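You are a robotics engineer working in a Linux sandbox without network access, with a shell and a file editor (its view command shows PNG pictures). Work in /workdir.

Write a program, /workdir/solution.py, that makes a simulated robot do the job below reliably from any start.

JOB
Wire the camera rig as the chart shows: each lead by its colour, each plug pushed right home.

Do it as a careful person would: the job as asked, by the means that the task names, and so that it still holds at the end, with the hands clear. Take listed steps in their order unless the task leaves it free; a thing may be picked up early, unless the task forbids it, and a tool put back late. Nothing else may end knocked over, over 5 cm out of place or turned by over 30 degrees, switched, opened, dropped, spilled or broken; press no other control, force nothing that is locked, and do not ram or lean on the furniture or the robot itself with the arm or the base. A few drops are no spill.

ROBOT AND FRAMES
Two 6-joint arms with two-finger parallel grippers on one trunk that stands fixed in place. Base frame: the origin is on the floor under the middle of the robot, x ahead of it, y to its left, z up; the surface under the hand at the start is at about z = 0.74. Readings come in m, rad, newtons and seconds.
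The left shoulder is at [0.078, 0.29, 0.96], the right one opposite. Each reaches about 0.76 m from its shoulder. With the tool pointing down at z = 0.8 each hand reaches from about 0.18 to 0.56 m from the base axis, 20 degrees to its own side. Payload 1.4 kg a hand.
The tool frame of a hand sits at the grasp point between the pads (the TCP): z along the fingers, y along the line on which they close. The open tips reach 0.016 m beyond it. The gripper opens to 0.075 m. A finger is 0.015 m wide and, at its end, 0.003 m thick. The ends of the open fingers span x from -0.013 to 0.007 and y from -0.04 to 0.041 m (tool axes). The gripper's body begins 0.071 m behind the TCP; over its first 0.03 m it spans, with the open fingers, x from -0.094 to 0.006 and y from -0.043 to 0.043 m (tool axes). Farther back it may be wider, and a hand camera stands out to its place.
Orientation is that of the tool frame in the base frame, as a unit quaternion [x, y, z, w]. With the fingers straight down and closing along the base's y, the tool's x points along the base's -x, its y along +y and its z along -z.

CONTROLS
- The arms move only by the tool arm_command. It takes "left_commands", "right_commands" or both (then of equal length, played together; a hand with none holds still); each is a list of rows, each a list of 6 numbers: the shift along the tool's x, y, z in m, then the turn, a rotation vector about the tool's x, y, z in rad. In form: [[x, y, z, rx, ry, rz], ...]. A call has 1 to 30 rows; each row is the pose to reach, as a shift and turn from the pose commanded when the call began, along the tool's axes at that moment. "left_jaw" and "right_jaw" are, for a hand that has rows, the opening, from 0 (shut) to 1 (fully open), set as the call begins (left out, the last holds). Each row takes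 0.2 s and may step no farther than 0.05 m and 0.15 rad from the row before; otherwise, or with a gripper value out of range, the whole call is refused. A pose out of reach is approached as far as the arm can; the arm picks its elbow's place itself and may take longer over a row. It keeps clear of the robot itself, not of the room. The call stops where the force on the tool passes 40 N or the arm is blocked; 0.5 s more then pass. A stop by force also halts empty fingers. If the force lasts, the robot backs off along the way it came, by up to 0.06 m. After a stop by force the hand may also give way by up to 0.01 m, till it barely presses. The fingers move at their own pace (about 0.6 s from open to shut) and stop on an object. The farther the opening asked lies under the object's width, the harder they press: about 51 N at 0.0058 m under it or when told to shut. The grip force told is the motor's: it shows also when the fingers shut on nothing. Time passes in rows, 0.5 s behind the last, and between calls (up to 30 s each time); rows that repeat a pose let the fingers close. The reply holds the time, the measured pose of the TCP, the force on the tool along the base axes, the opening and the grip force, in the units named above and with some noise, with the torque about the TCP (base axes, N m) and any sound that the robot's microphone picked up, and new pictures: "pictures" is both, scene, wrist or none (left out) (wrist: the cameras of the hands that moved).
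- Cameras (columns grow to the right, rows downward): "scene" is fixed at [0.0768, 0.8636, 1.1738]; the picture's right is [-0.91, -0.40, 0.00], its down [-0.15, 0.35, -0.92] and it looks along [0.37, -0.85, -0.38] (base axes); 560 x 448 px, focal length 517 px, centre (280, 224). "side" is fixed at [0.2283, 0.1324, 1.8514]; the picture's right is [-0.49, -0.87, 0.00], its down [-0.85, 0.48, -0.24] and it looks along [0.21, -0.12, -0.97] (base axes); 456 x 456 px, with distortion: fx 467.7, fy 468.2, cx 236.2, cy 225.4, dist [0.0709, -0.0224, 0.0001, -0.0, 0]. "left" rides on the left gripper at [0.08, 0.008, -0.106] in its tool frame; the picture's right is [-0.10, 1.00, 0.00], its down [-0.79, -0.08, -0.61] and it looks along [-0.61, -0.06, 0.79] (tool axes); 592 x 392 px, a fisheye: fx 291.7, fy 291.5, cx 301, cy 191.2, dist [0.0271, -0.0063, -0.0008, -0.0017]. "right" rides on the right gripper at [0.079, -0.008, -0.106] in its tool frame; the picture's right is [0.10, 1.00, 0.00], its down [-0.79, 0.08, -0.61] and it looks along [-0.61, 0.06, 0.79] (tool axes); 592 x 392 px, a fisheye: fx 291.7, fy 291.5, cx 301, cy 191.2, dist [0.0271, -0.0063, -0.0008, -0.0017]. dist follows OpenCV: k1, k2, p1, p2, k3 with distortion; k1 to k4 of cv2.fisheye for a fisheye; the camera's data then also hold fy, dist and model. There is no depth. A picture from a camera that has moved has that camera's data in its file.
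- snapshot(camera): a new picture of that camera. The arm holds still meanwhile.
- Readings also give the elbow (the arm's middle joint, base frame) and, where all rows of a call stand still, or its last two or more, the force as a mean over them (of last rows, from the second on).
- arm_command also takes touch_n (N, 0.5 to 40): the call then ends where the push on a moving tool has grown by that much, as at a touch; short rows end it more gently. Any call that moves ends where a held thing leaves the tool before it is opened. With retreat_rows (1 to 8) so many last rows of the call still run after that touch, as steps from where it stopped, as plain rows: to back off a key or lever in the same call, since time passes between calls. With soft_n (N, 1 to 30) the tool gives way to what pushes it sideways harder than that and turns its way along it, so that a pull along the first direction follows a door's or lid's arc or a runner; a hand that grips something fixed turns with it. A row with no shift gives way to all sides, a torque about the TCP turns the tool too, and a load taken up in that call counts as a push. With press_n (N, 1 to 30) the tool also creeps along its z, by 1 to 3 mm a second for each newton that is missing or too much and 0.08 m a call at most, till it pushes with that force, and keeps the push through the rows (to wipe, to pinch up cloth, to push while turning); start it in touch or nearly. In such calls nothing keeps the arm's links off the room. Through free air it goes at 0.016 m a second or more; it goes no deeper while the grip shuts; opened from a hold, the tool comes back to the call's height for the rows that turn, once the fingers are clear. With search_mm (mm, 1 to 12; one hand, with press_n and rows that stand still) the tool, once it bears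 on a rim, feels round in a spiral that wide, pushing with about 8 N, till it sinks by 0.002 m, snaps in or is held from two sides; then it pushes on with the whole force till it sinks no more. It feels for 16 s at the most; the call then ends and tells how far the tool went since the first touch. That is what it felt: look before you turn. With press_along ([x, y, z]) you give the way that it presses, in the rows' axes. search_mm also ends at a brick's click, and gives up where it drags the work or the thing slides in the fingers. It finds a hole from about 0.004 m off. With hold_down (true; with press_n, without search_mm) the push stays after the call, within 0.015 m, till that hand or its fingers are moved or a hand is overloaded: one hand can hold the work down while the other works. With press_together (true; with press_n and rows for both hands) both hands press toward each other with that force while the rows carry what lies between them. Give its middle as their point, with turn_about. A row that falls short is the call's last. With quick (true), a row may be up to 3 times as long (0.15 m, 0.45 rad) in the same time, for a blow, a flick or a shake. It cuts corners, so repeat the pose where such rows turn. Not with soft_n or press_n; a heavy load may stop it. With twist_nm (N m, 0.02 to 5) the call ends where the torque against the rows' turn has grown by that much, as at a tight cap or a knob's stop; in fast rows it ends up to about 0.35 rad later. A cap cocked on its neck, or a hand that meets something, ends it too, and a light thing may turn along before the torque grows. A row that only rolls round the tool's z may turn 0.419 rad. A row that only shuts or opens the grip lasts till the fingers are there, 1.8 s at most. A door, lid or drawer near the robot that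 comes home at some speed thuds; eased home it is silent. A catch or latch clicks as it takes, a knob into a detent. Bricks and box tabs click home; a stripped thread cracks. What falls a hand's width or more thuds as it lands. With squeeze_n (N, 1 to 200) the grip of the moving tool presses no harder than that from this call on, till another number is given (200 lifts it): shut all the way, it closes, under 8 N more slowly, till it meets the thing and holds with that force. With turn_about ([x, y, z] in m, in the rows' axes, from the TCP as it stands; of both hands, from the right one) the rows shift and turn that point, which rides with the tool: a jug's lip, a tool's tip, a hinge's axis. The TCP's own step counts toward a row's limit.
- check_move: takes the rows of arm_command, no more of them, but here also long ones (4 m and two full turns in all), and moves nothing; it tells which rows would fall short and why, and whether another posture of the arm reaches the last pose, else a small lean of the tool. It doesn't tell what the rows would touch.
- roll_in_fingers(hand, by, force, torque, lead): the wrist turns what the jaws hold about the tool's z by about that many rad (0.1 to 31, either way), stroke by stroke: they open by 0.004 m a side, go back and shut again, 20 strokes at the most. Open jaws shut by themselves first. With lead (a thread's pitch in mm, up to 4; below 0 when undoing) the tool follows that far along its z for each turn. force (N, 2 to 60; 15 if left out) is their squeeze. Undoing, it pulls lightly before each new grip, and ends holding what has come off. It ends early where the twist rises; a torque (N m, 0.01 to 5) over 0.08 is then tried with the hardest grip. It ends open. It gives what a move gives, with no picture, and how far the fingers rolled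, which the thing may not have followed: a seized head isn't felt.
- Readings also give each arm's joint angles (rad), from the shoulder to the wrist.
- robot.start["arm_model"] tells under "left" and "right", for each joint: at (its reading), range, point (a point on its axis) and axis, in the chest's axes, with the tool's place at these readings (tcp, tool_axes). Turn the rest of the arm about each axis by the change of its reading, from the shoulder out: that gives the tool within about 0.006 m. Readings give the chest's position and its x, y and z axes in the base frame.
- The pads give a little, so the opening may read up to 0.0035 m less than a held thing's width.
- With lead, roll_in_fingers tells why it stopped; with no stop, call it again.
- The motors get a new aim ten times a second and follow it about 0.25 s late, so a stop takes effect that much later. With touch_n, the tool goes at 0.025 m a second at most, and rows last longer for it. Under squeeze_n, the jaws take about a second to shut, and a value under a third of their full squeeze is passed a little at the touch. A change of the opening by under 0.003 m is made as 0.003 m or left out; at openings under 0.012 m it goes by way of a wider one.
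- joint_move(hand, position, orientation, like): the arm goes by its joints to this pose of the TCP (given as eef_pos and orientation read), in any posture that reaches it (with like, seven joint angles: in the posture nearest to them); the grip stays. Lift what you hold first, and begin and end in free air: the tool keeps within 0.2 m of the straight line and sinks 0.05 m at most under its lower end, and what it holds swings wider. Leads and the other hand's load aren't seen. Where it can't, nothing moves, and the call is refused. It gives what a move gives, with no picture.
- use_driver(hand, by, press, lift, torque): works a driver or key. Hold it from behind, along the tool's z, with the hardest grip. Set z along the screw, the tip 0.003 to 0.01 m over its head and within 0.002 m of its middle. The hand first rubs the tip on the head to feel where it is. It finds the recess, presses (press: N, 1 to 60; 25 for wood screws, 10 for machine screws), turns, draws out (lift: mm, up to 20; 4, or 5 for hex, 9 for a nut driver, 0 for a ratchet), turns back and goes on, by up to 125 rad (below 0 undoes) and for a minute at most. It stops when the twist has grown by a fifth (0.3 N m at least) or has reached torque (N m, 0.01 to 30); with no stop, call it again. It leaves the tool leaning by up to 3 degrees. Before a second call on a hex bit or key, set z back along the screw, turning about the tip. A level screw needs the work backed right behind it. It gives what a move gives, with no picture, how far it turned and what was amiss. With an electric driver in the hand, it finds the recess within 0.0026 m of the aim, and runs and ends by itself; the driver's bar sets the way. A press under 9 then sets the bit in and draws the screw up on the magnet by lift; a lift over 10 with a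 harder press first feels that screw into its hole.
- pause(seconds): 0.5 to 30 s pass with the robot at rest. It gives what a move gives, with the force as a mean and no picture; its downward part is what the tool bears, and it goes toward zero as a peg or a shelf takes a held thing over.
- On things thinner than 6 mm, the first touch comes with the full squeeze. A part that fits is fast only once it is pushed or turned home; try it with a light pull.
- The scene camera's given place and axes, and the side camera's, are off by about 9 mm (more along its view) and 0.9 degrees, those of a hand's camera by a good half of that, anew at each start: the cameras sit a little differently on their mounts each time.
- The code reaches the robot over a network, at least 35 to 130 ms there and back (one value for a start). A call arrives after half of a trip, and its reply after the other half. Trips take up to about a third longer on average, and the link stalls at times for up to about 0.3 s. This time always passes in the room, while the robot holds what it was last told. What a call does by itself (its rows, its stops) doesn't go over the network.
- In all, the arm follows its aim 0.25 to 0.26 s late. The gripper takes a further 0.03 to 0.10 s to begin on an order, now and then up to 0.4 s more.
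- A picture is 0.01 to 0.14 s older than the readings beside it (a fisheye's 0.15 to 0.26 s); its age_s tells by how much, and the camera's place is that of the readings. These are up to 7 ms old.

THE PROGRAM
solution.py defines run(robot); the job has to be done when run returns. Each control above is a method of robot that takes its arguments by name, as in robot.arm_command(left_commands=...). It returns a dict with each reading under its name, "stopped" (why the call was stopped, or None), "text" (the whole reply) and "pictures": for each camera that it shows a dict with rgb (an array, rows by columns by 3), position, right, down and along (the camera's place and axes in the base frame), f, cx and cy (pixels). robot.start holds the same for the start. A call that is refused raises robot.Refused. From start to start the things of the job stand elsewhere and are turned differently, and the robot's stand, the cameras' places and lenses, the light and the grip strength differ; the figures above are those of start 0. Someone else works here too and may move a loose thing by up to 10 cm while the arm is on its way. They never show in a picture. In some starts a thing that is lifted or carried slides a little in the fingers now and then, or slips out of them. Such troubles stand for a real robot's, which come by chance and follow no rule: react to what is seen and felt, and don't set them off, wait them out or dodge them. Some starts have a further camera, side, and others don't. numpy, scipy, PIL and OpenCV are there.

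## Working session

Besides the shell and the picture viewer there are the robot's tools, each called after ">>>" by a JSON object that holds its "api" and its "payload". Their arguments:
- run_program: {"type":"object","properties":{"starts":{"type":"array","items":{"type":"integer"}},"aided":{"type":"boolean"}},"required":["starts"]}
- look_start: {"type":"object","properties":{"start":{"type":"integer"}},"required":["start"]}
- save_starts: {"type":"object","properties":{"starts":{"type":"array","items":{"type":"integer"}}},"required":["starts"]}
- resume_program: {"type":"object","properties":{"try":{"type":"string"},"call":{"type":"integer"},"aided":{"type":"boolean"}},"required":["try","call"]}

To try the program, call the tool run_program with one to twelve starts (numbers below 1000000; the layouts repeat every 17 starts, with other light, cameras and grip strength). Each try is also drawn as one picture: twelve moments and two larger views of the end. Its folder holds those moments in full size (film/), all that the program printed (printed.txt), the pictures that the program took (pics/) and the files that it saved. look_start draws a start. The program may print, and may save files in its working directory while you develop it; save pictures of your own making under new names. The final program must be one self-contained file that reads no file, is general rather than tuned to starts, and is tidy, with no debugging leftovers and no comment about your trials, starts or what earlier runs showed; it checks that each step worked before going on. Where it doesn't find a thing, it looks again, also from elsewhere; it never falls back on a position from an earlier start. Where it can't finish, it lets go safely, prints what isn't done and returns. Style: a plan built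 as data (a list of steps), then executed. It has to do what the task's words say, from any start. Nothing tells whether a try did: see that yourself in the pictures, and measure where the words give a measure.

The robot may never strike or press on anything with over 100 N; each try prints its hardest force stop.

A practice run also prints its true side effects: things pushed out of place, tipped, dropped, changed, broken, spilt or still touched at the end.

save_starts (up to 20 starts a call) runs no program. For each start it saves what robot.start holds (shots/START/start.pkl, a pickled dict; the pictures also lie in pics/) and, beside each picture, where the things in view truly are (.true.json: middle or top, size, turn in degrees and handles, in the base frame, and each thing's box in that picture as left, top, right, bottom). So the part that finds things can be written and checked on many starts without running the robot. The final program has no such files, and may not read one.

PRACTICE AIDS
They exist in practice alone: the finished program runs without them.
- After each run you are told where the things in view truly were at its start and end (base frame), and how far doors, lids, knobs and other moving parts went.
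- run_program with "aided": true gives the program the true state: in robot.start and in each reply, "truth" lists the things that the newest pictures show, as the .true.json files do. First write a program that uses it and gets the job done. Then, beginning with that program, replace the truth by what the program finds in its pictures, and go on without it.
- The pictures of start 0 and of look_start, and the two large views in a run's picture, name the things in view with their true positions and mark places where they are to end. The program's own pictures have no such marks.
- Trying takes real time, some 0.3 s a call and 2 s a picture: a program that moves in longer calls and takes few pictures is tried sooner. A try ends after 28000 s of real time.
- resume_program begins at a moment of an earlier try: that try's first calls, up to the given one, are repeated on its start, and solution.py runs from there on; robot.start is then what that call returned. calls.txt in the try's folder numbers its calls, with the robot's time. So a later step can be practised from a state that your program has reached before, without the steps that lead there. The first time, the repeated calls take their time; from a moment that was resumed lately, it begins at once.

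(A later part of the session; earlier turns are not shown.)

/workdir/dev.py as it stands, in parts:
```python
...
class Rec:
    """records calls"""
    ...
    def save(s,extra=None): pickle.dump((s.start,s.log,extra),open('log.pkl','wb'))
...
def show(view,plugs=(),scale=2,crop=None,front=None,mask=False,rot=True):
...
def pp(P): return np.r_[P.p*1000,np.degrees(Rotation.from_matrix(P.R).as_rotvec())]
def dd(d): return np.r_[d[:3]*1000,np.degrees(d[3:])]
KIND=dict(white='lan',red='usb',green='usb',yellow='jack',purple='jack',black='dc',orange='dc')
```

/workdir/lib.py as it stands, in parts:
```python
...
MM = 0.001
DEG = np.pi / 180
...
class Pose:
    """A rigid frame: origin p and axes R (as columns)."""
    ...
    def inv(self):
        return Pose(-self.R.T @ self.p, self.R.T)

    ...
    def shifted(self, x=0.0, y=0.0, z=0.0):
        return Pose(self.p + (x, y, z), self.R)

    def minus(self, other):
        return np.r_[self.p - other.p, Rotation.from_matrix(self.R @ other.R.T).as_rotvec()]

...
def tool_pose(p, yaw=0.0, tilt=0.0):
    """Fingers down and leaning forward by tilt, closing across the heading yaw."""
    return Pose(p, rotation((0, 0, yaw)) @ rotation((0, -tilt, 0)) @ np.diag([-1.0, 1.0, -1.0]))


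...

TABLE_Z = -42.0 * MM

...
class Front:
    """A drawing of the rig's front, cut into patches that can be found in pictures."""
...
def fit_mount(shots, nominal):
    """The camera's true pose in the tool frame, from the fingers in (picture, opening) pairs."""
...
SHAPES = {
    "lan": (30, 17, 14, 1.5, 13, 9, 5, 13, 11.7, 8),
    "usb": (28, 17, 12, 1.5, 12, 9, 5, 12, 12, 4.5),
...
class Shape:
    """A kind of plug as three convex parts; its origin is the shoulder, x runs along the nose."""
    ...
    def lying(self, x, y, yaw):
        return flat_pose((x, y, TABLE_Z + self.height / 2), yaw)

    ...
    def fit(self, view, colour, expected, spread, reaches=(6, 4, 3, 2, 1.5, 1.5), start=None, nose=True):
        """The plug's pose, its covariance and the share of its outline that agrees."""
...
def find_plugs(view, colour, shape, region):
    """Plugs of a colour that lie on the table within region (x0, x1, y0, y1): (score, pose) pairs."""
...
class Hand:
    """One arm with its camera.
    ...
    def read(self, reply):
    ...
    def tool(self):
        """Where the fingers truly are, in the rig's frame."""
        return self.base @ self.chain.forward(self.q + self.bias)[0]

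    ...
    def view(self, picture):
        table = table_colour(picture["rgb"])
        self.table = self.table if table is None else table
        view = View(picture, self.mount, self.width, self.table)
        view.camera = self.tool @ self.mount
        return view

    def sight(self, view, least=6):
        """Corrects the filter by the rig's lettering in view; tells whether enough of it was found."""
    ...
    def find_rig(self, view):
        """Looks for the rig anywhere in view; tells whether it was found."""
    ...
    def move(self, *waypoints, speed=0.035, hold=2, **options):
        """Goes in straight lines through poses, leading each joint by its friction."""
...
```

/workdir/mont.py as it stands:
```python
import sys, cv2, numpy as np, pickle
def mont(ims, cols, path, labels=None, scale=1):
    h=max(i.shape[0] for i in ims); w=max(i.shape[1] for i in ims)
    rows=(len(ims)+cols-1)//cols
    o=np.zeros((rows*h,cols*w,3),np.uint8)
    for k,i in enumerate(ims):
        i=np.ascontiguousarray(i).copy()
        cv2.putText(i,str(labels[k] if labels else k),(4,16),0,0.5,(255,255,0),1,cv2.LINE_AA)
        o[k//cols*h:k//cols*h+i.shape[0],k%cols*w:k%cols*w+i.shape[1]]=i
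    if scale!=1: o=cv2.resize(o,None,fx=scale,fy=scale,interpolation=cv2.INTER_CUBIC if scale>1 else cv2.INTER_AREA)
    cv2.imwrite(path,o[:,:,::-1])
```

View /workdir/v/a.png

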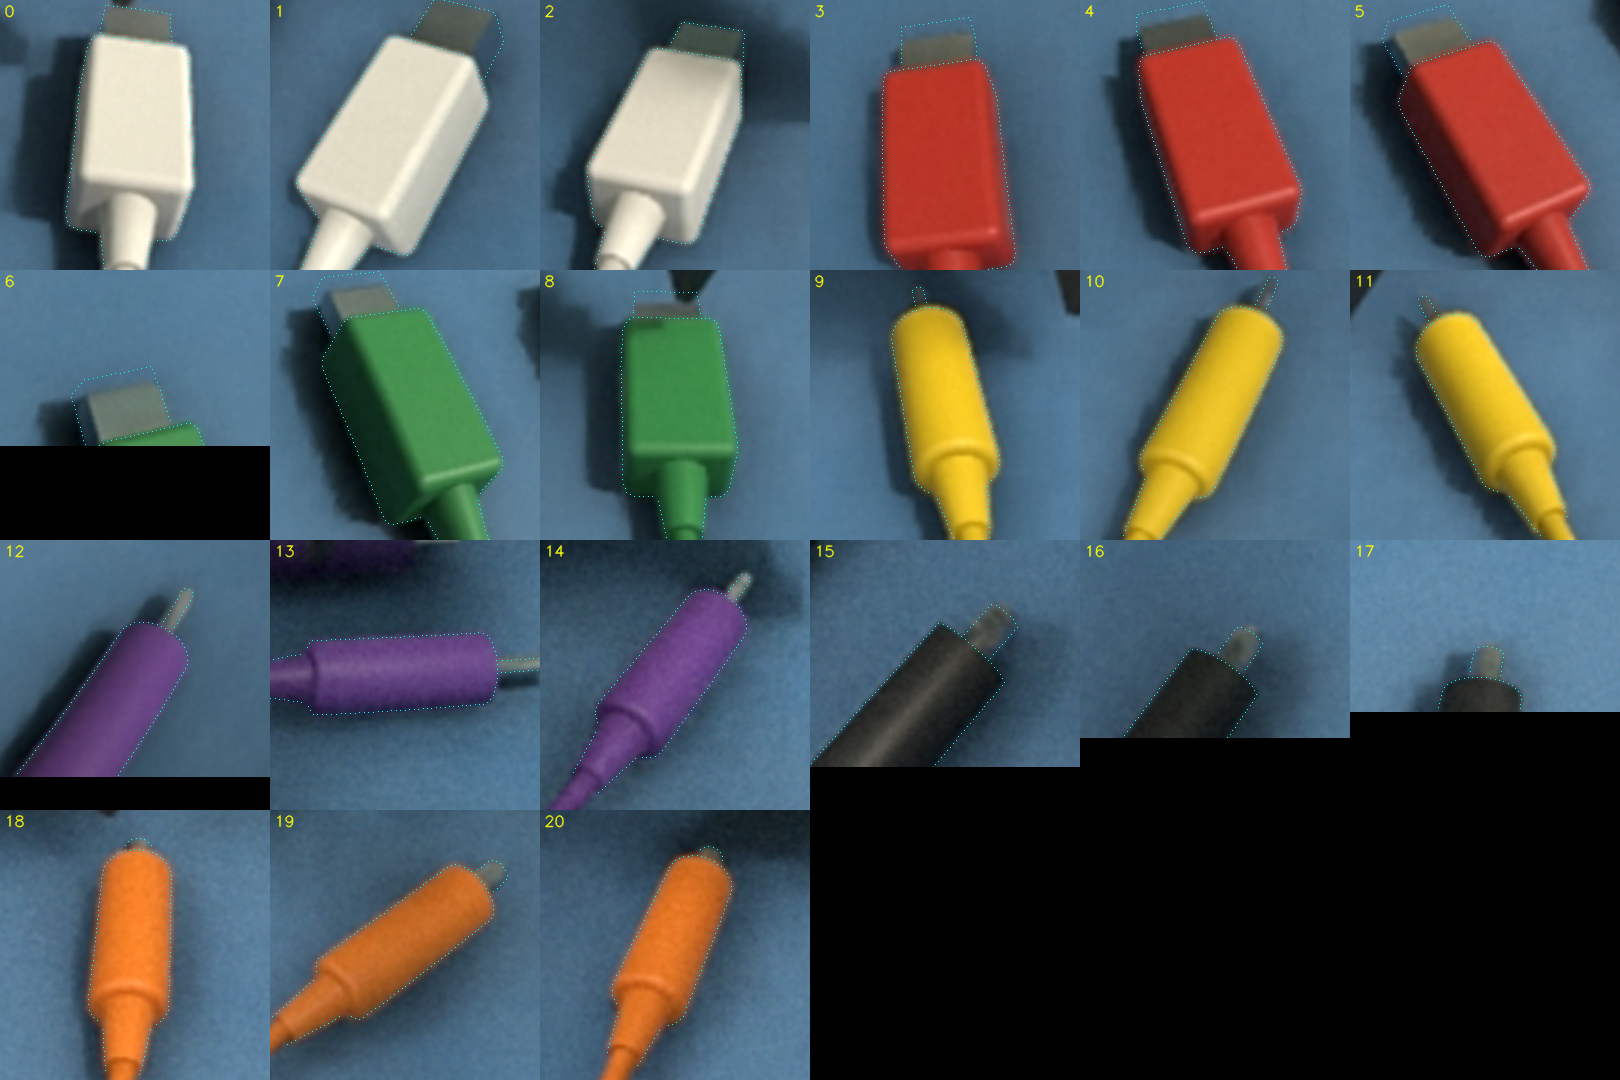

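```bash
cd /workdir; python - <<'E'
s=open('lib.py').read()
a=s.index('    "lan": (30,'); b=s.index('}',a)
s=s[:a]+'''    "lan": (32, 17, 14, 2, 13, 8.5, 4.8, 11, 11.8, 8),
    "usb": (32, 17, 12, 2, 12, 8.3, 4.9, 8, 12, 4.5),
    "jack": (32, 13, 13, 0.8, 13, 8.6, 4.8, 12.5, 3.5, 3.5),
    "dc": (32, 13, 13, 0.8, 13, 8.6, 4.8, 8.5, 5.5, 5.5),
'''+s[b:]
s=s.replace("TABLE_Z = -42.0","TABLE_Z = -41.8")
open('lib.py','w').write(s)
E
cat > ex.py <<'E'
from dev import *
VIEWS=[]
def keep(tag,v,plugs=()): VIEWS.append((tag,v,list(plugs)))
def setup(robot,side,F):
    h=Hand(robot,side,F); s=h.sign
    shots=[(robot.start['pictures'][side],h.width)]
    h.move(tool_pose((0.38,0.2*s,0.86),0,20*DEG),jaw=0.075,look=True); shots.append((h.reply['pictures'][side],h.width))
    h.move(tool_pose((0.38,0.2*s,0.86),0,20*DEG),jaw=0.03,look=True,hold=4); shots.append((h.reply['pictures'][side],h.width))
    m,q=fit_mount(shots,h.mount); print('mount',dd(m.minus(h.mount)),q); h.mount=m
    v=h.view(h.reply['pictures'][side]); print('found',h.find_rig(v),v.patches); keep('s',v)
    for y,z,yaw,t in ((0.33,0.04,0,25),(0.08,0.04,0,25)):
        v=h.move(tool_pose((-0.10,y*s,z),yaw,t*DEG),look=True); pre=v.camera; h.sight(v); print('survey',v.patches,dd(v.camera.minus(pre))); keep('s',v)
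    return h
TAB=np.diag([.004,.004,.0003,.005,.005,.2])**2
def grasp_pose(plug,back=27*MM,tilt=27*DEG,gap=1*MM):
    p=plug@np.array([-back,0,0]); return tool_pose((p[0],p[1],TABLE_Z+16.8*MM+gap),plug.yaw,tilt)
def look(h,*w,**k):
    v=h.move(*w,look=True,**k); pre=v.camera; h.sight(v); v.jump=dd(v.camera.minus(pre)); return v
def pick(h,col,y,which=0,**gk):
    s=Shape(KIND[col])
    v=look(h,tool_pose((-0.10,y,0.04),0,20*DEG),jaw=0.04)
    c=sorted(find_plugs(v,col,s,(-0.22,0,y-.15,y+.15))[:2],key=lambda c:-c[1].p[1]); plug=c[which][1]
    plug,_,ag=s.fit(v,col,plug,TAB); print('plug',pp(plug),ag); keep('find',v,[(s,plug)])
    for dz in (25,6,0):
        g=grasp_pose(plug,**gk).shifted(z=dz*MM)
        v=look(h,g,jaw=s.width+0.018,speed=0.02); plug,_,ag=s.fit(v,col,s.lying(*plug.p[:2],plug.yaw),TAB)
        print('hover',dz,v.patches,'jump',v.jump,'err',dd(h.tool.minus(g)),'plug',pp(plug),ag,h.force); keep('hov',v,[(s,plug)])
    v=look(h,h.tool,jaw=0.0,hold=6)
    plug,cov,ag=s.fit(v,col,s.lying(*plug.p[:2],plug.yaw),np.diag([.003,.003,.0005,.02,.02,.1])**2)
    held=h.tool.inv()@plug; print('closed',h.width,h.force,'plug',pp(plug),'held',pp(held),ag); keep('closed',v,[(s,plug)])
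    return s,held
def inhand(h,v,s,col,held,tag):
    plug,cov,ag=s.fit(v,col,h.tool@held,np.diag([.002,.002,.002,.03,.05,.05])**2,reaches=(4,3,2,1.5,1.5)); keep(tag,v,[(s,plug)])
    return plug,ag
E
cat > solution.py <<'E'
import sys; sys.path.insert(0,'/workdir')
from ex import *
def run(robot):
    robot=Rec(robot)
    try: go(robot)
    finally: robot.save(VIEWS)
def go(robot):
    F=Front(); h=setup(robot,'left',F)
    col='green'; s,held=pick(h,col,0.16)
    sock=np.array([0,196.5*MM,0])
    aim=lambda d,y=0,z=0:Pose(sock+[-s.nose+d*MM,y*MM,z*MM])@held.inv()
    v=look(h,h.tool.shifted(z=0.04),aim(-20),speed=0.025)
    def rep(tag,v):
        plug,ag=inhand(h,v,s,col,held,tag); q0,q,a,q1,way=h.last_move
        print(tag,v.patches,'jump',v.jump,'plug',dd(plug.minus(Pose(sock))),'slip',dd(plug.minus(h.tool@held)),round(ag,2),'F',h.force,h.reply['stopped'])
        print('      want',(q-q0)*1e3,'miss',(q1-q)*1e3)
    rep('pre',v)
    for d,y,z in ((-5,0,0),(-5,0,0),(-5,0,0),(-5,2,0),(-5,2,0),(-5,0,0),(-5,0,0),(-5,0,2),(-5,0,0),(-3,0,0),(-3,0,0)):
        rep('fine %d %d %d'%(d,y,z),look(h,aim(d,y,z)))
    for d in (0,2,4,6,8,11,14,18,22,26,30):
        v=look(h,aim(d),speed=0.002); rep('push %d'%d,v)
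        t=h.reply['text']
        print([l for l in t.split('\n') if not l.startswith(('left','right','chest','t:'))])
        if h.reply['stopped'] or h.force[0]<-30: break
    rep('relax',look(h,h.tool))
    rep('open',look(h,h.tool,jaw=s.width+0.012,hold=4))
    v=look(h,h.tool.shifted(-0.005,0,0.04)); keep('up',v,[(s,Pose(sock))])
E
```

```text
(no output)
```

>>> {"api": "run_program", "payload": {"starts": [0], "aided": true}}

```text
start 0: the program ran to its end; ended at 76 s after 35 calls; force stops 0; side effects: none; picture: runs/005_start0/film.png
truly, at the start (base frame, m): white lead middle [0.351, 0.457, 0.743]; white plug middle [0.471, 0.445, 0.747], turned -108.0 degrees; white plug middle [0.456, 0.397, 0.747], turned -108.0 degrees; red lead middle [0.331, 0.251, 0.743]; red plug middle [0.441, 0.293, 0.746], turned -80.0 degrees; red plug middle [0.45, 0.244, 0.746], turned -80.0 degrees; green lead middle [0.268, 0.178, 0.743]; green plug middle [0.388, 0.183, 0.746], turned -98.0 degrees; green plug middle [0.379, 0.135, 0.746], turned -101.0 degrees; yellow lead middle [0.364, 0.003, 0.744]; yellow plug middle [0.484, 0.027, 0.746], turned -90.0 degrees; yellow plug middle [0.481, -0.022, 0.746], turned -91.0 degrees; purple lead middle [0.342, -0.048, 0.744]; purple plug middle [0.461, -0.072, 0.746], turned -108.0 degrees; purple plug middle [0.441, -0.117, 0.746], turned -114.0 degrees; black lead middle [0.289, -0.21, 0.743]
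truly, at the end (base frame, m): white lead middle [0.351, 0.457, 0.743]; white plug middle [0.471, 0.445, 0.747], turned -108.0 degrees; white plug middle [0.456, 0.397, 0.747], turned -108.0 degrees; red lead middle [0.33, 0.251, 0.743]; red plug middle [0.441, 0.293, 0.746], turned -81.0 degrees; red plug middle [0.45, 0.244, 0.746], turned -81.0 degrees; green lead middle [0.374, 0.221, 0.746]; green plug middle [0.51, 0.197, 0.746], turned -106.0 degrees; green plug middle [0.403, 0.097, 0.746], turned -147.0 degrees; yellow lead middle [0.364, 0.003, 0.744]; yellow plug middle [0.484, 0.027, 0.746], turned -90.0 degrees; yellow plug middle [0.481, -0.022, 0.746], turned -91.0 degrees; purple lead middle [0.342, -0.048, 0.744]; purple plug middle [0.461, -0.072, 0.746], turned -108.0 degrees; purple plug middle [0.441, -0.117, 0.746], turned -114.0 degrees; black lead middle [0.289, -0.21, 0.743]
13 43.15 -4.03  0.2 ]
[]
push 8 31 jump [-0.17  0.01 -0.03 -0.06  0.05  0.01] plug [-14.75   1.6   -8.72   0.6    3.85  -0.6 ] slip [-0.07 -0.26  0.01 -0.    0.38 -0.5 ] 1.0 F [-4.33  0.55  0.13] None
      want [ -2.39   4.21 -15.47 -39.08   4.92  -1.72] miss [ 2.39  6.97  1.49 52.71 -3.27  1.88]
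[]
push 11 32 jump [-0.46 -0.05 -0.17  0.07  0.11 -0.05] plug [-14.72   1.85  -8.03   1.25   4.23  -0.65] slip [-0.06 -0.18  0.05  0.43  0.2  -0.43] 1.0 F [-4.98  0.62  0.35] None
      want [ -3.78   2.2  -17.48 -46.39   3.51  -3.76] miss [ 3.    2.03  1.99 66.01 -4.13  1.51]
[]
push 14 32 jump [-0.33  0.08  0.23 -0.1   0.07 -0.05] plug [-14.72   1.96  -9.62   0.55   4.92  -0.76] slip [-0.12 -0.23  0.04 -0.15  0.29 -0.6 ] 1.0 F [-4.37 -0.12  0.62] None
      want [ -5.3    6.8  -18.21 -60.39   2.65  -2.53] miss [ 3.68  3.52  5.04 73.19 -5.05  4.  ]
[]
push 18 29 jump [-0.39 -0.04  0.1   0.    0.08  0.03] plug [-14.43   3.2  -11.8    1.1    5.59  -0.63] slip [ 0.   -0.24 -0.03  0.02  0.23 -0.49] 0.97 F [-4.56 -0.13  0.97] None
      want [ -5.34   9.9  -26.9  -64.82   6.06  -5.63] miss [ 3.83  3.09  9.55 82.58 -4.02  2.32]
[]
push 22 30 jump [-0.36 -0.28 -0.08  0.12  0.06 -0.05] plug [-14.5    4.38 -13.85   1.47   6.62  -0.77] slip [-0.09 -0.27  0.03  0.13  0.24 -0.64] 1.0 F [-5.86  0.56  0.88] None
      want [ -6.     9.65 -31.34 -74.09   2.64  -4.88] miss [  2.02   5.25   8.23 100.49  -6.15   2.56]
[]
push 26 30 jump [-0.43  0.11  0.17 -0.09  0.11  0.03] plug [-14.36   4.19 -15.27   1.38   7.41  -0.91] slip [-0.03 -0.39  0.    0.1   0.27 -0.69] 1.0 F [-6.21  0.1   0.86] None
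      want [ -5.31   6.87 -29.85 -91.21   2.87  -4.29] miss [  4.2    5.06  11.49 109.41  -6.21   2.38]
[]
push 30 29 jump [-0.39  0.03 -0.26  0.05  0.1  -0.02] plug [-14.16   4.95 -17.56   2.22   8.43  -0.92] slip [ 0.02 -0.32 -0.04  0.64  0.23 -0.67] 1.0 F [-6.05  0.22  0.95] None
      want [  -5.55    8.4   -34.51 -100.56    6.97   -4.77] miss [  3.95   8.37   7.81 129.21  -7.9    2.2 ]
[]
relax 29 jump [ 0.94  0.71 -0.36  0.01 -0.2   0.13] plug [-16.16   5.35 -18.16   1.58   9.18  -0.88] slip [-0.03 -0.36 -0.06 -0.05  0.51 -0.63] 0.97 F [ 0.7  -0.34 -0.52] None
      want [ 0.  0.  0.  0.  0. -0.] miss [ 2.37 -0.37  0.37 12.05 -2.02  1.26]
open 27 jump [ 0.21  0.23 -0.18  0.02 -0.04  0.08] plug [-17.63   6.65 -18.56   1.58   8.91  -0.58] slip [-0.01  0.69 -0.12 -0.05 -0.1  -0.52] 0.01 F [-0.44  0.09 -0.14] None
      want [0. 0. 0. 0. 0. 0.] miss [ 0.95 -0.32 -0.2   6.45 -0.54  3.33]
```

```bash
cd /workdir; head -62 runs/005_start0/printed.txt; cat > sv.py <<'E'
from dev import *
from mont import mont
import glob
def load(run):
    return pickle.load(open(glob.glob(f'runs/{int(run):03d}_*/log.pkl')[0],'rb'))
if __name__=='__main__':
    st,log,V=load(sys.argv[1]); print([(i,v[0]) for i,v in enumerate(V)])
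    idx=eval(sys.argv[2]); crop=eval(sys.argv[3]) if len(sys.argv)>3 else None; sc=float(sys.argv[4]) if len(sys.argv)>4 else (3 if crop else 1)
    F=Front()
    mont([show(V[i][1],V[i][2],sc,crop,front=F) for i in idx],int(sys.argv[5]) if len(sys.argv)>5 else 3,'v/a.png',[f'{i} {V[i][0]}' for i in idx])
E
python sv.py 5 "[3,4,6,7,8,18,21,29,31]"
```

```text
mount [-4.09 -5.19 -0.11  0.15 -0.01 -0.37] 0.9375
found True 25
survey 18 [ 2.66 -4.1   4.19 -1.17  0.77 -0.05]
survey 38 [ 4.04  3.84  0.54  1.05  0.03 -0.04]
plug [-135.45  182.34  -35.82    0.02   -0.06   -6.37] 0.7454545454545455
hover 25 14 jump [ 3.55 -0.84 -3.5  -0.07 -0.06  0.26] err [ 4.32 -1.08 -1.91 -0.2  -0.29 -0.01] plug [-138.81  183.44  -35.87   -0.01    0.04   -7.48] 0.5267857142857143 [ 0.94 -0.51 -0.56]
hover 6 10 jump [ 0.72 -0.34  0.15  0.08 -0.23 -0.16] err [-1.03  0.76 -1.49  0.13  0.23 -0.11] plug [-139.93  184.16  -35.83   -0.01   -0.02   -7.54] 0.49523809523809526 [-0.3   0.16  0.78]
hover 0 9 jump [ 0.06 -0.15  0.07  0.02 -0.09 -0.06] err [-1.66  0.68 -2.04 -0.03  0.21  0.21] plug [-140.66  184.44  -35.83   -0.01    0.     -7.76] 0.5 [-0.05 -0.12  0.91]
closed 0.0159 [-0.26  0.15 -0.02] plug [-140.02  185.29  -35.8    -0.05    1.45   -5.45] held [ -21.43    1.17   21.52   -2.45 -151.81    0.62] 0.75
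pre 33 jump [-0.63 -0.17  0.11 -0.21 -0.03 -0.26] plug [-29.71   1.21   0.17   0.42   0.59   0.23] slip [ 0.06  0.1  -0.    0.41  0.27  0.12] 1.0 F [-0.76  0.14  0.19] None
      want [-115.47  185.05 -486.06  275.16   -0.78  -22.55] miss [-2.41 -0.92 -1.84  9.15  3.81  1.97]
fine -5 0 0 33 jump [-0.35 -0.72  0.04 -0.07  0.01 -0.06] plug [-15.1   -0.57  -1.74  -0.4    1.01   0.13] slip [-0.01 -0.05 -0.11 -0.23  0.45  0.08] 0.97 F [-1.8   0.37  0.23] None
      want [ -7.96  48.27 -76.06  21.36  -3.41  -9.3 ] miss [-1.17  2.44 -0.98  7.56 -3.76  2.17]
fine -5 0 0 32 jump [-0.4   0.04 -0.71 -0.03  0.14  0.01] plug [-15.23   0.52  -2.04   0.15   0.86  -0.21] slip [-0.04 -0.07 -0.05 -0.04  0.39 -0.13] 1.0 F [ 1.49 -0.57 -0.55] None
      want [-0.37 -2.26  0.61 -7.47  4.19 -3.56] miss [ 0.59  0.18  1.21  5.07  1.42 -1.94]
fine -5 0 0 32 jump [ 0.05  0.21 -0.04  0.02 -0.01  0.03] plug [-15.15   0.22  -1.74  -0.14   0.66   0.15] slip [-0.06 -0.05 -0.05 -0.07  0.21 -0.09] 1.0 F [-1.31  0.18 -0.62] None
      want [-0.29 -1.96 -2.24 -4.48 -0.62  1.47] miss [ 0.55  1.34  2.    4.74 -1.51  5.52]
fine -5 2 0 32 jump [-0.15 -0.56 -0.05  0.01 -0.01 -0.14] plug [-15.07   1.07  -2.01   0.06   0.81  -0.45] slip [ 0.04 -0.07 -0.07  0.36  0.25 -0.16] 1.0 F [ 1.04 -1.1  -0.51] None
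      want [-4.78 -2.92  0.71 -6.18 -1.26 -9.4 ] miss [-2.47  2.28  1.09  4.84 -9.87 -1.17]
fine -5 2 0 32 jump [ 0.14  0.83 -0.23 -0.    0.02  0.09] plug [-15.12   1.46  -1.26   0.05   1.    -0.29] slip [ 0.   -0.14 -0.09  0.26  0.33 -0.25] 1.0 F [-1.1   0.63 -1.26] None
      want [ 0.81 -2.35 -1.   -4.59  9.44  1.88] miss [ 2.1   1.48 -3.34 12.4  -6.05  2.34]
fine -5 0 0 33 jump [ 0.32  1.21  0.3  -0.11  0.01  0.14] plug [-15.12   1.5   -1.09   0.49   0.74   0.03] slip [-0.02 -0.09 -0.04  0.48  0.19 -0.27] 1.0 F [-0.16  0.17 -0.21] None
      want [  5.56  -0.21   0.18 -10.14   8.69   2.64] miss [1.4  0.96 0.3  8.94 1.27 3.81]
fine -5 0 0 32 jump [ 0.12  0.29  0.18 -0.03 -0.02  0.09] plug [-15.16   0.66  -1.05   0.41   0.94  -0.26] slip [-0.03 -0.14 -0.1   0.2   0.42 -0.22] 1.0 F [-1.69  0.65  0.18] None
      want [ 2.64  0.03 -0.36 -9.4   0.76 -3.35] miss [ 0.44  0.88 -0.33  9.56  0.61 -2.17]
fine -5 0 2 33 jump [-0.17 -0.21 -0.78  0.08  0.05  0.  ] plug [-15.22  -0.25  -0.5   -0.08   0.88  -0.36] slip [-0.04 -0.22 -0.03 -0.03  0.21 -0.35] 1.0 F [-0.42  0.31 -1.15] None
      want [ 0.15 -4.52 -2.12 -2.89 -0.71  1.39] miss [-1.52  2.57 -1.8   9.34 -5.54  0.95]
fine -5 0 0 33 jump [ 0.14  0.04  0.12 -0.02 -0.03 -0.02] plug [-15.14  -0.33  -2.24   0.46   0.5   -0.22] slip [-0.01 -0.05 -0.04  0.3   0.35 -0.21] 1.0 F [ 0.97 -0.31 -0.55] None
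      want [  0.25  -0.33   3.92 -14.78   3.56  -1.32] miss [ 2.66  0.9   8.89 -5.56  3.42  2.02]
fine -3 0 0 33 jump [-0.21 -1.17  0.54  0.02 -0.07 -0.19] plug [-15.27  -1.05  -1.03   0.43   1.36  -0.42] slip [-0.05 -0.14 -0.09  0.27  0.45 -0.31] 1.0 F [-2.46  0.25  0.29] None
      want [ -4.2    5.52 -18.37   9.2   -3.73  -2.69] miss [-0.3   0.42 -0.42 17.61 -1.11  2.31]
fine -3 0 0 33 jump [-0.21 -0.34  0.32 -0.04  0.01 -0.05] plug [-15.14  -0.06  -2.06  -0.1    1.13  -0.5 ] slip [-0.06 -0.19 -0.03 -0.22  0.22 -0.36] 1.0 F [-0.53 -0.42  0.61] None
      want [ -3.98   1.38   1.   -18.7    0.25  -2.4 ] miss [ 0.23  1.42  1.09 13.49 -2.03 -0.9 ]
push 0 32 jump [-0.2  -0.3  -0.04 -0.02  0.03 -0.01] plug [-15.     1.14  -5.01   0.34   1.65  -0.31] slip [-0.08 -0.13  0.05 -0.1   0.13 -0.25] 1.0 F [-2.59  0.36  0.31] None
      want [ -2.78   8.69 -16.57  -8.16   1.74  -1.15] miss [ 0.9   3.67  4.28 19.19  0.88 -0.78]
[]
push 2 32 jump [-0.22  0.05 -0.02  0.02  0.05  0.01] plug [-14.93   0.98  -5.14   0.42   2.64  -0.61] slip [-0.02 -0.26  0.01  0.06  0.38 -0.56] 1.0 F [-2.73  0.1   0.73] None
      want [ -2.66   2.   -14.75 -14.95  -1.4   -1.02] miss [ 0.91  5.01 -2.89 37.38 -3.97  1.25]
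[]
push 4 32 jump [-0.17 -0.38 -0.19  0.02  0.04 -0.04] plug [-14.99   1.27  -4.17   0.5    2.58  -0.67] slip [-0.09 -0.2   0.06 -0.04  0.19 -0.38] 1.0 F [-3.78 -0.16  0.48] None
      want [ -1.86   1.08  -7.8  -33.25   3.11  -2.46] miss [ 0.74 -2.33  3.41 40.98 -3.08 -2.68]
[]
push 6 32 jump [-0.04 -0.1   0.16 -0.09  0.01  0.  ] plug [-14.81   1.36  -6.58   0.46   3.04  -0.68] slip [-0.03 -0.24  0.02  0.03  0.18 -0.51] 0.97 F [-3.43  0.28  0.44] None
      want [ -2.96   7.71 -13.54 -36.83   2.16   1.4 ] miss [ 1.63  2.44  5.13 43.15 -4.03  0.2 ]
[]
push 8 31 jump [-0.17  0.01 -0.03 -0.06  0.05  0.01] plug [-14.75   1.6   -8.72   0.6    3.85  -0.6 ] slip [-0.07 -0.26  0.01 -0.    0.38 -0.5 ] 1.0 F [-4.33  0.55  0.13] None
      want [ -2.39   4.21 -15.47 -39.08   4.92  -1.72] miss [ 2.39  6.97  1.49 52.71 -3.27  1.88]
[]
push 11 32 jump [-0.46 -0.05 -0.17  0.07  0.11 -0.05] plug [-14.72   1.85  -8.03   1.25   4.23  -0.65] slip [-0.06 -0.18  0.05  0.43  0.2  -0.43] 1.0 F [-4.98  0.62  0.35] None
      want [ -3.78   2.2  -17.48 -46.39   3.51  -3.76] miss [ 3.    2.03  1.99 66.01 -4.13  1.51]
[]
push 14 32 jump [-0.33  0.08  0.23 -0.1   0.07 -0.05] plug [-14.72   1.96  -9.62   0.55   4.92  -0.76] slip [-0.12 -0.23  0.04 -0.15  0.29 -0.6 ] 1.0 F [-4.37 -0.12  0.62] None
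      want [ -5.3    6.8  -18.21 -60.39   2.65  -2.53] miss [ 3.68  3.52  5.04 73.19 -5.05  4.  ]
[]
push 18 29 jump [-0.39 -0.04  0.1   0.    0.08  0.03] plug [-14.43   3.2  -11.8    1.1    5.59  -0.63] slip [ 0.   -0.24 -0.03  0.02  0.23 -0.49] 0.97 F [-4.56 -0.13  0.97] None
      want [ -5.34   9.9  -26.9  -64.82   6.06  -5.63] miss [ 3.83  3.09  9.55 82.58 -4.02  2.32]
[]
push 22 30 jump [-0.36 -0.28 -0.08  0.12  0.06 -0.05] plug [-14.5    4.38 -13.85   1.47   6.62  -0.77] slip [-0.09 -0.27  0.03  0.13  0.24 -0.64] 1.0 F [-5.86  0.56  0.88] None
      want [ -6.     9.65 -31.34 -74.09   2.64  -4.88] miss [  2.02   5.25   8.23 100.49  -6.15   2.56]
[]
push 26 30 jump [-0.43  0.11  0.17 -0.09  0.11  0.03] plug [-14.36   4.19 -15.27   1.38   7.41  -0.91] slip [-0.03 -0.39  0.    0.1   0.27 -0.69] 1.0 F [-6.21  0.1   0.86] None
      want [ -5.31   6.87 -29.85 -91.21   2.87  -4.29] miss [  4.2    5.06  11.49 109.41  -6.21   2.38]
[(0, 's'), (1, 's'), (2, 's'), (3, 'find'), (4, 'hov'), (5, 'hov'), (6, 'hov'), (7, 'closed'), (8, 'pre'), (9, 'fine -5 0 0'), (10, 'fine -5 0 0'), (11, 'fine -5 0 0'), (12, 'fine -5 2 0'), (13, 'fine -5 2 0'), (14, 'fine -5 0 0'), (15, 'fine -5 0 0'), (16, 'fine -5 0 2'), (17, 'fine -5 0 0'), (18, 'fine -3 0 0'), (19, 'fine -3 0 0'), (20, 'push 0'), (21, 'push 2'), (22, 'push 4'), (23, 'push 6'), (24, 'push 8'), (25, 'push 11'), (26, 'push 14'), (27, 'push 18'), (28, 'push 22'), (29, 'push 26'), (30, 'push 30'), (31, 'relax'), (32, 'open'), (33, 'up')]
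```

View /workdir/v/a.png

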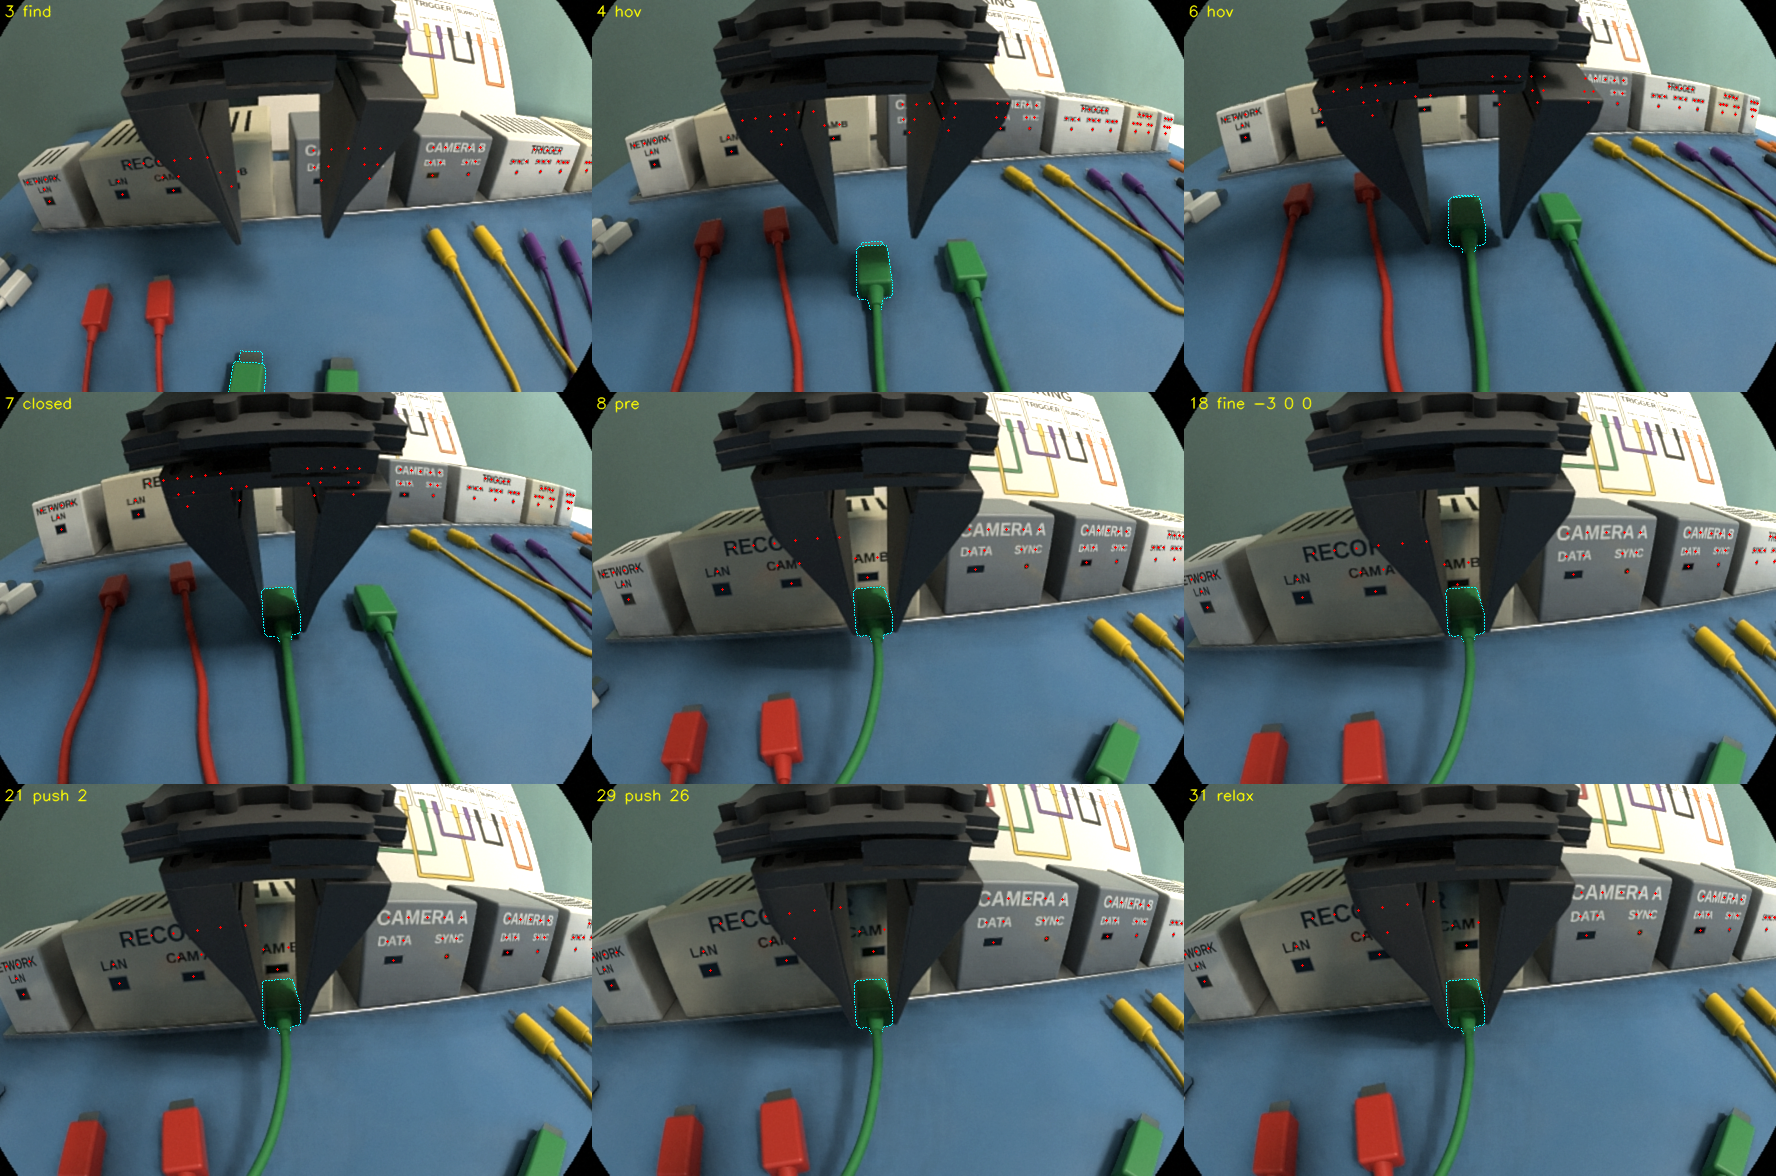

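```bash
cd /workdir; python - <<'E'
from sv import *
st,log,V=load(5)
k=0
for n,a,r in log:
    g=[t for t in r.get('truth',[]) if t['name']=='green plug']
    g=sorted(g,key=lambda t:-t['centre'][1])[:1]
    print([(t['centre'],t['yaw'],t['tilt']) for t in g],r['left_eef_pos'],r['left_mean force'] if 'left_mean force' in r else '',r['left_ft_torque'])
for t,v,p in V[:12]: print(t,pp(v.camera),[pp(x[1]) for x in p])
E
python sv.py 5 "[6,7,8,18,21,29]" "(220,110,400,260)" 3.3
```

```text
[([0.388, 0.183, 0.746], -98.0, 90)] [0.3792, 0.2004, 0.8589] [0.24, -0.37, 0.36] [-0.04, 0.03, 0.02]
[([0.388, 0.183, 0.746], -98.0, 90)] [0.3783, 0.2004, 0.8589] [-1.27, 0.28, -0.22] [0.0, 0.03, 0.01]
[([0.388, 0.183, 0.746], -98.0, 90)] [0.444, 0.3249, 0.8317] [-1.26, -0.03, 0.04] [-0.01, 0.03, 0.0]
[([0.388, 0.183, 0.746], -98.0, 90)] [0.441, 0.0717, 0.8312] [-1.63, 0.82, 0.16] [-0.02, 0.01, -0.04]
[([0.388, 0.183, 0.746], -98.0, 90)] [0.4383, 0.1517, 0.8305] [0.99, -0.34, -0.64] [-0.02, -0.03, -0.04]
[([0.388, 0.183, 0.746], -98.0, 90)] [0.3801, 0.1754, 0.7922] [0.94, -0.51, -0.56] [-0.02, 0.01, 0.0]
[([0.388, 0.183, 0.746], -98.0, 90)] [0.3706, 0.1797, 0.773] [-0.3, 0.16, 0.78] [0.0, 0.04, 0.0]
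[([0.388, 0.183, 0.746], -98.0, 90)] [0.3689, 0.1806, 0.7664] [-0.05, -0.12, 0.91] [0.01, 0.0, -0.01]
[([0.388, 0.184, 0.746], -96.0, 90)] [0.3686, 0.1802, 0.7666] [-0.26, 0.15, -0.02] [0.01, 0.02, -0.01]
[([0.499, 0.195, 0.779], -90.0, 92)] [0.4807, 0.191, 0.7991] [-0.76, 0.14, 0.19] [-0.04, 0.0, -0.02]
[([0.514, 0.194, 0.777], -90.0, 91)] [0.4956, 0.1902, 0.7969] [-1.8, 0.38, 0.24] [-0.01, -0.02, -0.02]
[([0.514, 0.195, 0.776], -91.0, 91)] [0.496, 0.1912, 0.7975] [1.48, -0.58, -0.56] [-0.02, 0.0, -0.04]
[([0.514, 0.194, 0.776], -90.0, 91)] [0.496, 0.1904, 0.7978] [-1.31, 0.18, -0.61] [0.0, 0.0, -0.02]
[([0.514, 0.195, 0.776], -91.0, 91)] [0.4961, 0.1923, 0.7976] [1.03, -1.1, -0.51] [0.02, 0.04, 0.01]
[([0.514, 0.196, 0.777], -91.0, 91)] [0.4959, 0.1914, 0.7986] [-1.1, 0.63, -1.25] [-0.02, 0.0, 0.0]
[([0.514, 0.196, 0.777], -90.0, 91)] [0.4955, 0.1897, 0.7983] [-0.16, 0.17, -0.21] [0.01, 0.0, 0.01]
[([0.514, 0.195, 0.777], -91.0, 91)] [0.4953, 0.1888, 0.7981] [-1.69, 0.66, 0.19] [-0.02, -0.01, 0.03]
[([0.514, 0.194, 0.778], -91.0, 91)] [0.4955, 0.1882, 0.7995] [-0.43, 0.31, -1.15] [0.01, -0.01, 0.0]
[([0.514, 0.194, 0.776], -91.0, 92)] [0.4952, 0.1881, 0.7973] [0.97, -0.31, -0.56] [-0.01, -0.02, 0.02]
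[([0.514, 0.193, 0.777], -91.0, 91)] [0.4955, 0.1893, 0.7979] [-2.46, 0.26, 0.3] [0.0, 0.04, -0.04]
[([0.514, 0.194, 0.776], -91.0, 91)] [0.4958, 0.1908, 0.7965] [-0.53, -0.42, 0.61] [0.02, 0.03, 0.01]
[([0.514, 0.195, 0.773], -91.0, 90)] [0.4962, 0.1921, 0.7938] [-2.59, 0.37, 0.32] [0.01, -0.02, 0.05]
[([0.514, 0.195, 0.773], -91.0, 90)] [0.4965, 0.1919, 0.794] [-2.73, 0.11, 0.75] [0.0, 0.0, 0.02]
[([0.514, 0.196, 0.774], -91.0, 89)] [0.4967, 0.1926, 0.7952] [-3.78, -0.15, 0.5] [0.0, -0.01, -0.02]
[([0.514, 0.196, 0.772], -91.0, 89)] [0.4968, 0.1928, 0.7927] [-3.43, 0.29, 0.46] [-0.01, 0.01, -0.05]
[([0.514, 0.196, 0.77], -91.0, 88)] [0.4971, 0.193, 0.7908] [-4.33, 0.56, 0.15] [0.0, 0.01, 0.01]
[([0.514, 0.196, 0.771], -91.0, 88)] [0.4977, 0.1932, 0.7919] [-4.98, 0.64, 0.38] [0.02, 0.01, 0.02]
[([0.514, 0.196, 0.769], -91.0, 87)] [0.498, 0.1934, 0.7902] [-4.37, -0.1, 0.64] [-0.02, 0.02, 0.0]
[([0.514, 0.198, 0.767], -91.0, 86)] [0.4984, 0.1945, 0.7882] [-4.55, -0.11, 1.0] [0.01, 0.04, 0.01]
[([0.514, 0.199, 0.765], -91.0, 85)] [0.4986, 0.1958, 0.7864] [-5.85, 0.58, 0.91] [0.0, 0.04, -0.02]
[([0.514, 0.199, 0.764], -91.0, 85)] [0.4991, 0.1957, 0.7851] [-6.2, 0.12, 0.89] [0.05, 0.08, 0.02]
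[([0.514, 0.2, 0.762], -92.0, 84)] [0.4995, 0.1963, 0.7834] [-6.04, 0.24, 0.98] [0.02, 0.05, 0.08]
[([0.512, 0.2, 0.762], -92.0, 83)] [0.4963, 0.1956, 0.7829] [0.7, -0.34, -0.52] [0.0, 0.02, -0.01]
[([0.51, 0.197, 0.746], -106.0, 90)] [0.4948, 0.1953, 0.7828] [-0.44, 0.09, -0.14] [0.03, 0.01, 0.0]
[([0.51, 0.197, 0.746], -106.0, 90)] [0.4902, 0.1941, 0.8259] [0.53, 0.26, -1.12] [-0.01, -0.04, -0.01]
s [-268.69  207.27  144.71   98.21   88.68   50.15] []
s [-210.47  328.33  108.08   92.63   84.91   51.94] []
s [-209.3    85.42  107.08   94.31   84.     54.28] []
find [-208.77  163.12  115.43   96.33   87.46   49.53] [array([-135.45,  182.34,  -35.82,    0.02,   -0.06,   -6.37])]
hov [-272.53  200.45   59.57   95.02   76.54   50.94] [array([-138.81,  183.44,  -35.87,   -0.01,    0.04,   -7.48])]
hov [-280.25  205.98   42.13   96.25   75.67   50.11] [array([-139.93,  184.16,  -35.83,   -0.01,   -0.02,   -7.54])]
hov [-282.09  206.3    35.49   95.98   75.94   50.15] [array([-140.66,  184.44,  -35.83,   -0.01,    0.  ,   -7.76])]
closed [-282.43  205.77   35.42   95.92   76.05   50.04] [array([-140.02,  185.29,  -35.8 ,   -0.05,    1.45,   -5.45])]
pre [-174.86  204.05   68.58   92.21   80.45   54.13] [array([-29.71, 197.71,   0.17,   0.42,   0.59,   0.23])]
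fine -5 0 0 [-159.89  202.78   67.38   92.27   80.62   53.78] [array([-15.1 , 195.93,  -1.74,  -0.4 ,   1.01,   0.13])]
fine -5 0 0 [-160.09  203.77   66.82   92.55   80.34   54.08] [array([-15.23, 197.02,  -2.04,   0.15,   0.86,  -0.21])]
fine -5 0 0 [-160.03  202.98   67.06   92.17   80.69   54.04] [array([-15.15, 196.72,  -1.74,  -0.14,   0.66,   0.15])]
[(0, 's'), (1, 's'), (2, 's'), (3, 'find'), (4, 'hov'), (5, 'hov'), (6, 'hov'), (7, 'closed'), (8, 'pre'), (9, 'fine -5 0 0'), (10, 'fine -5 0 0'), (11, 'fine -5 0 0'), (12, 'fine -5 2 0'), (13, 'fine -5 2 0'), (14, 'fine -5 0 0'), (15, 'fine -5 0 0'), (16, 'fine -5 0 2'), (17, 'fine -5 0 0'), (18, 'fine -3 0 0'), (19, 'fine -3 0 0'), (20, 'push 0'), (21, 'push 2'), (22, 'push 4'), (23, 'push 6'), (24, 'push 8'), (25, 'push 11'), (26, 'push 14'), (27, 'push 18'), (28, 'push 22'), (29, 'push 26'), (30, 'push 30'), (31, 'relax'), (32, 'open'), (33, 'up')]
```

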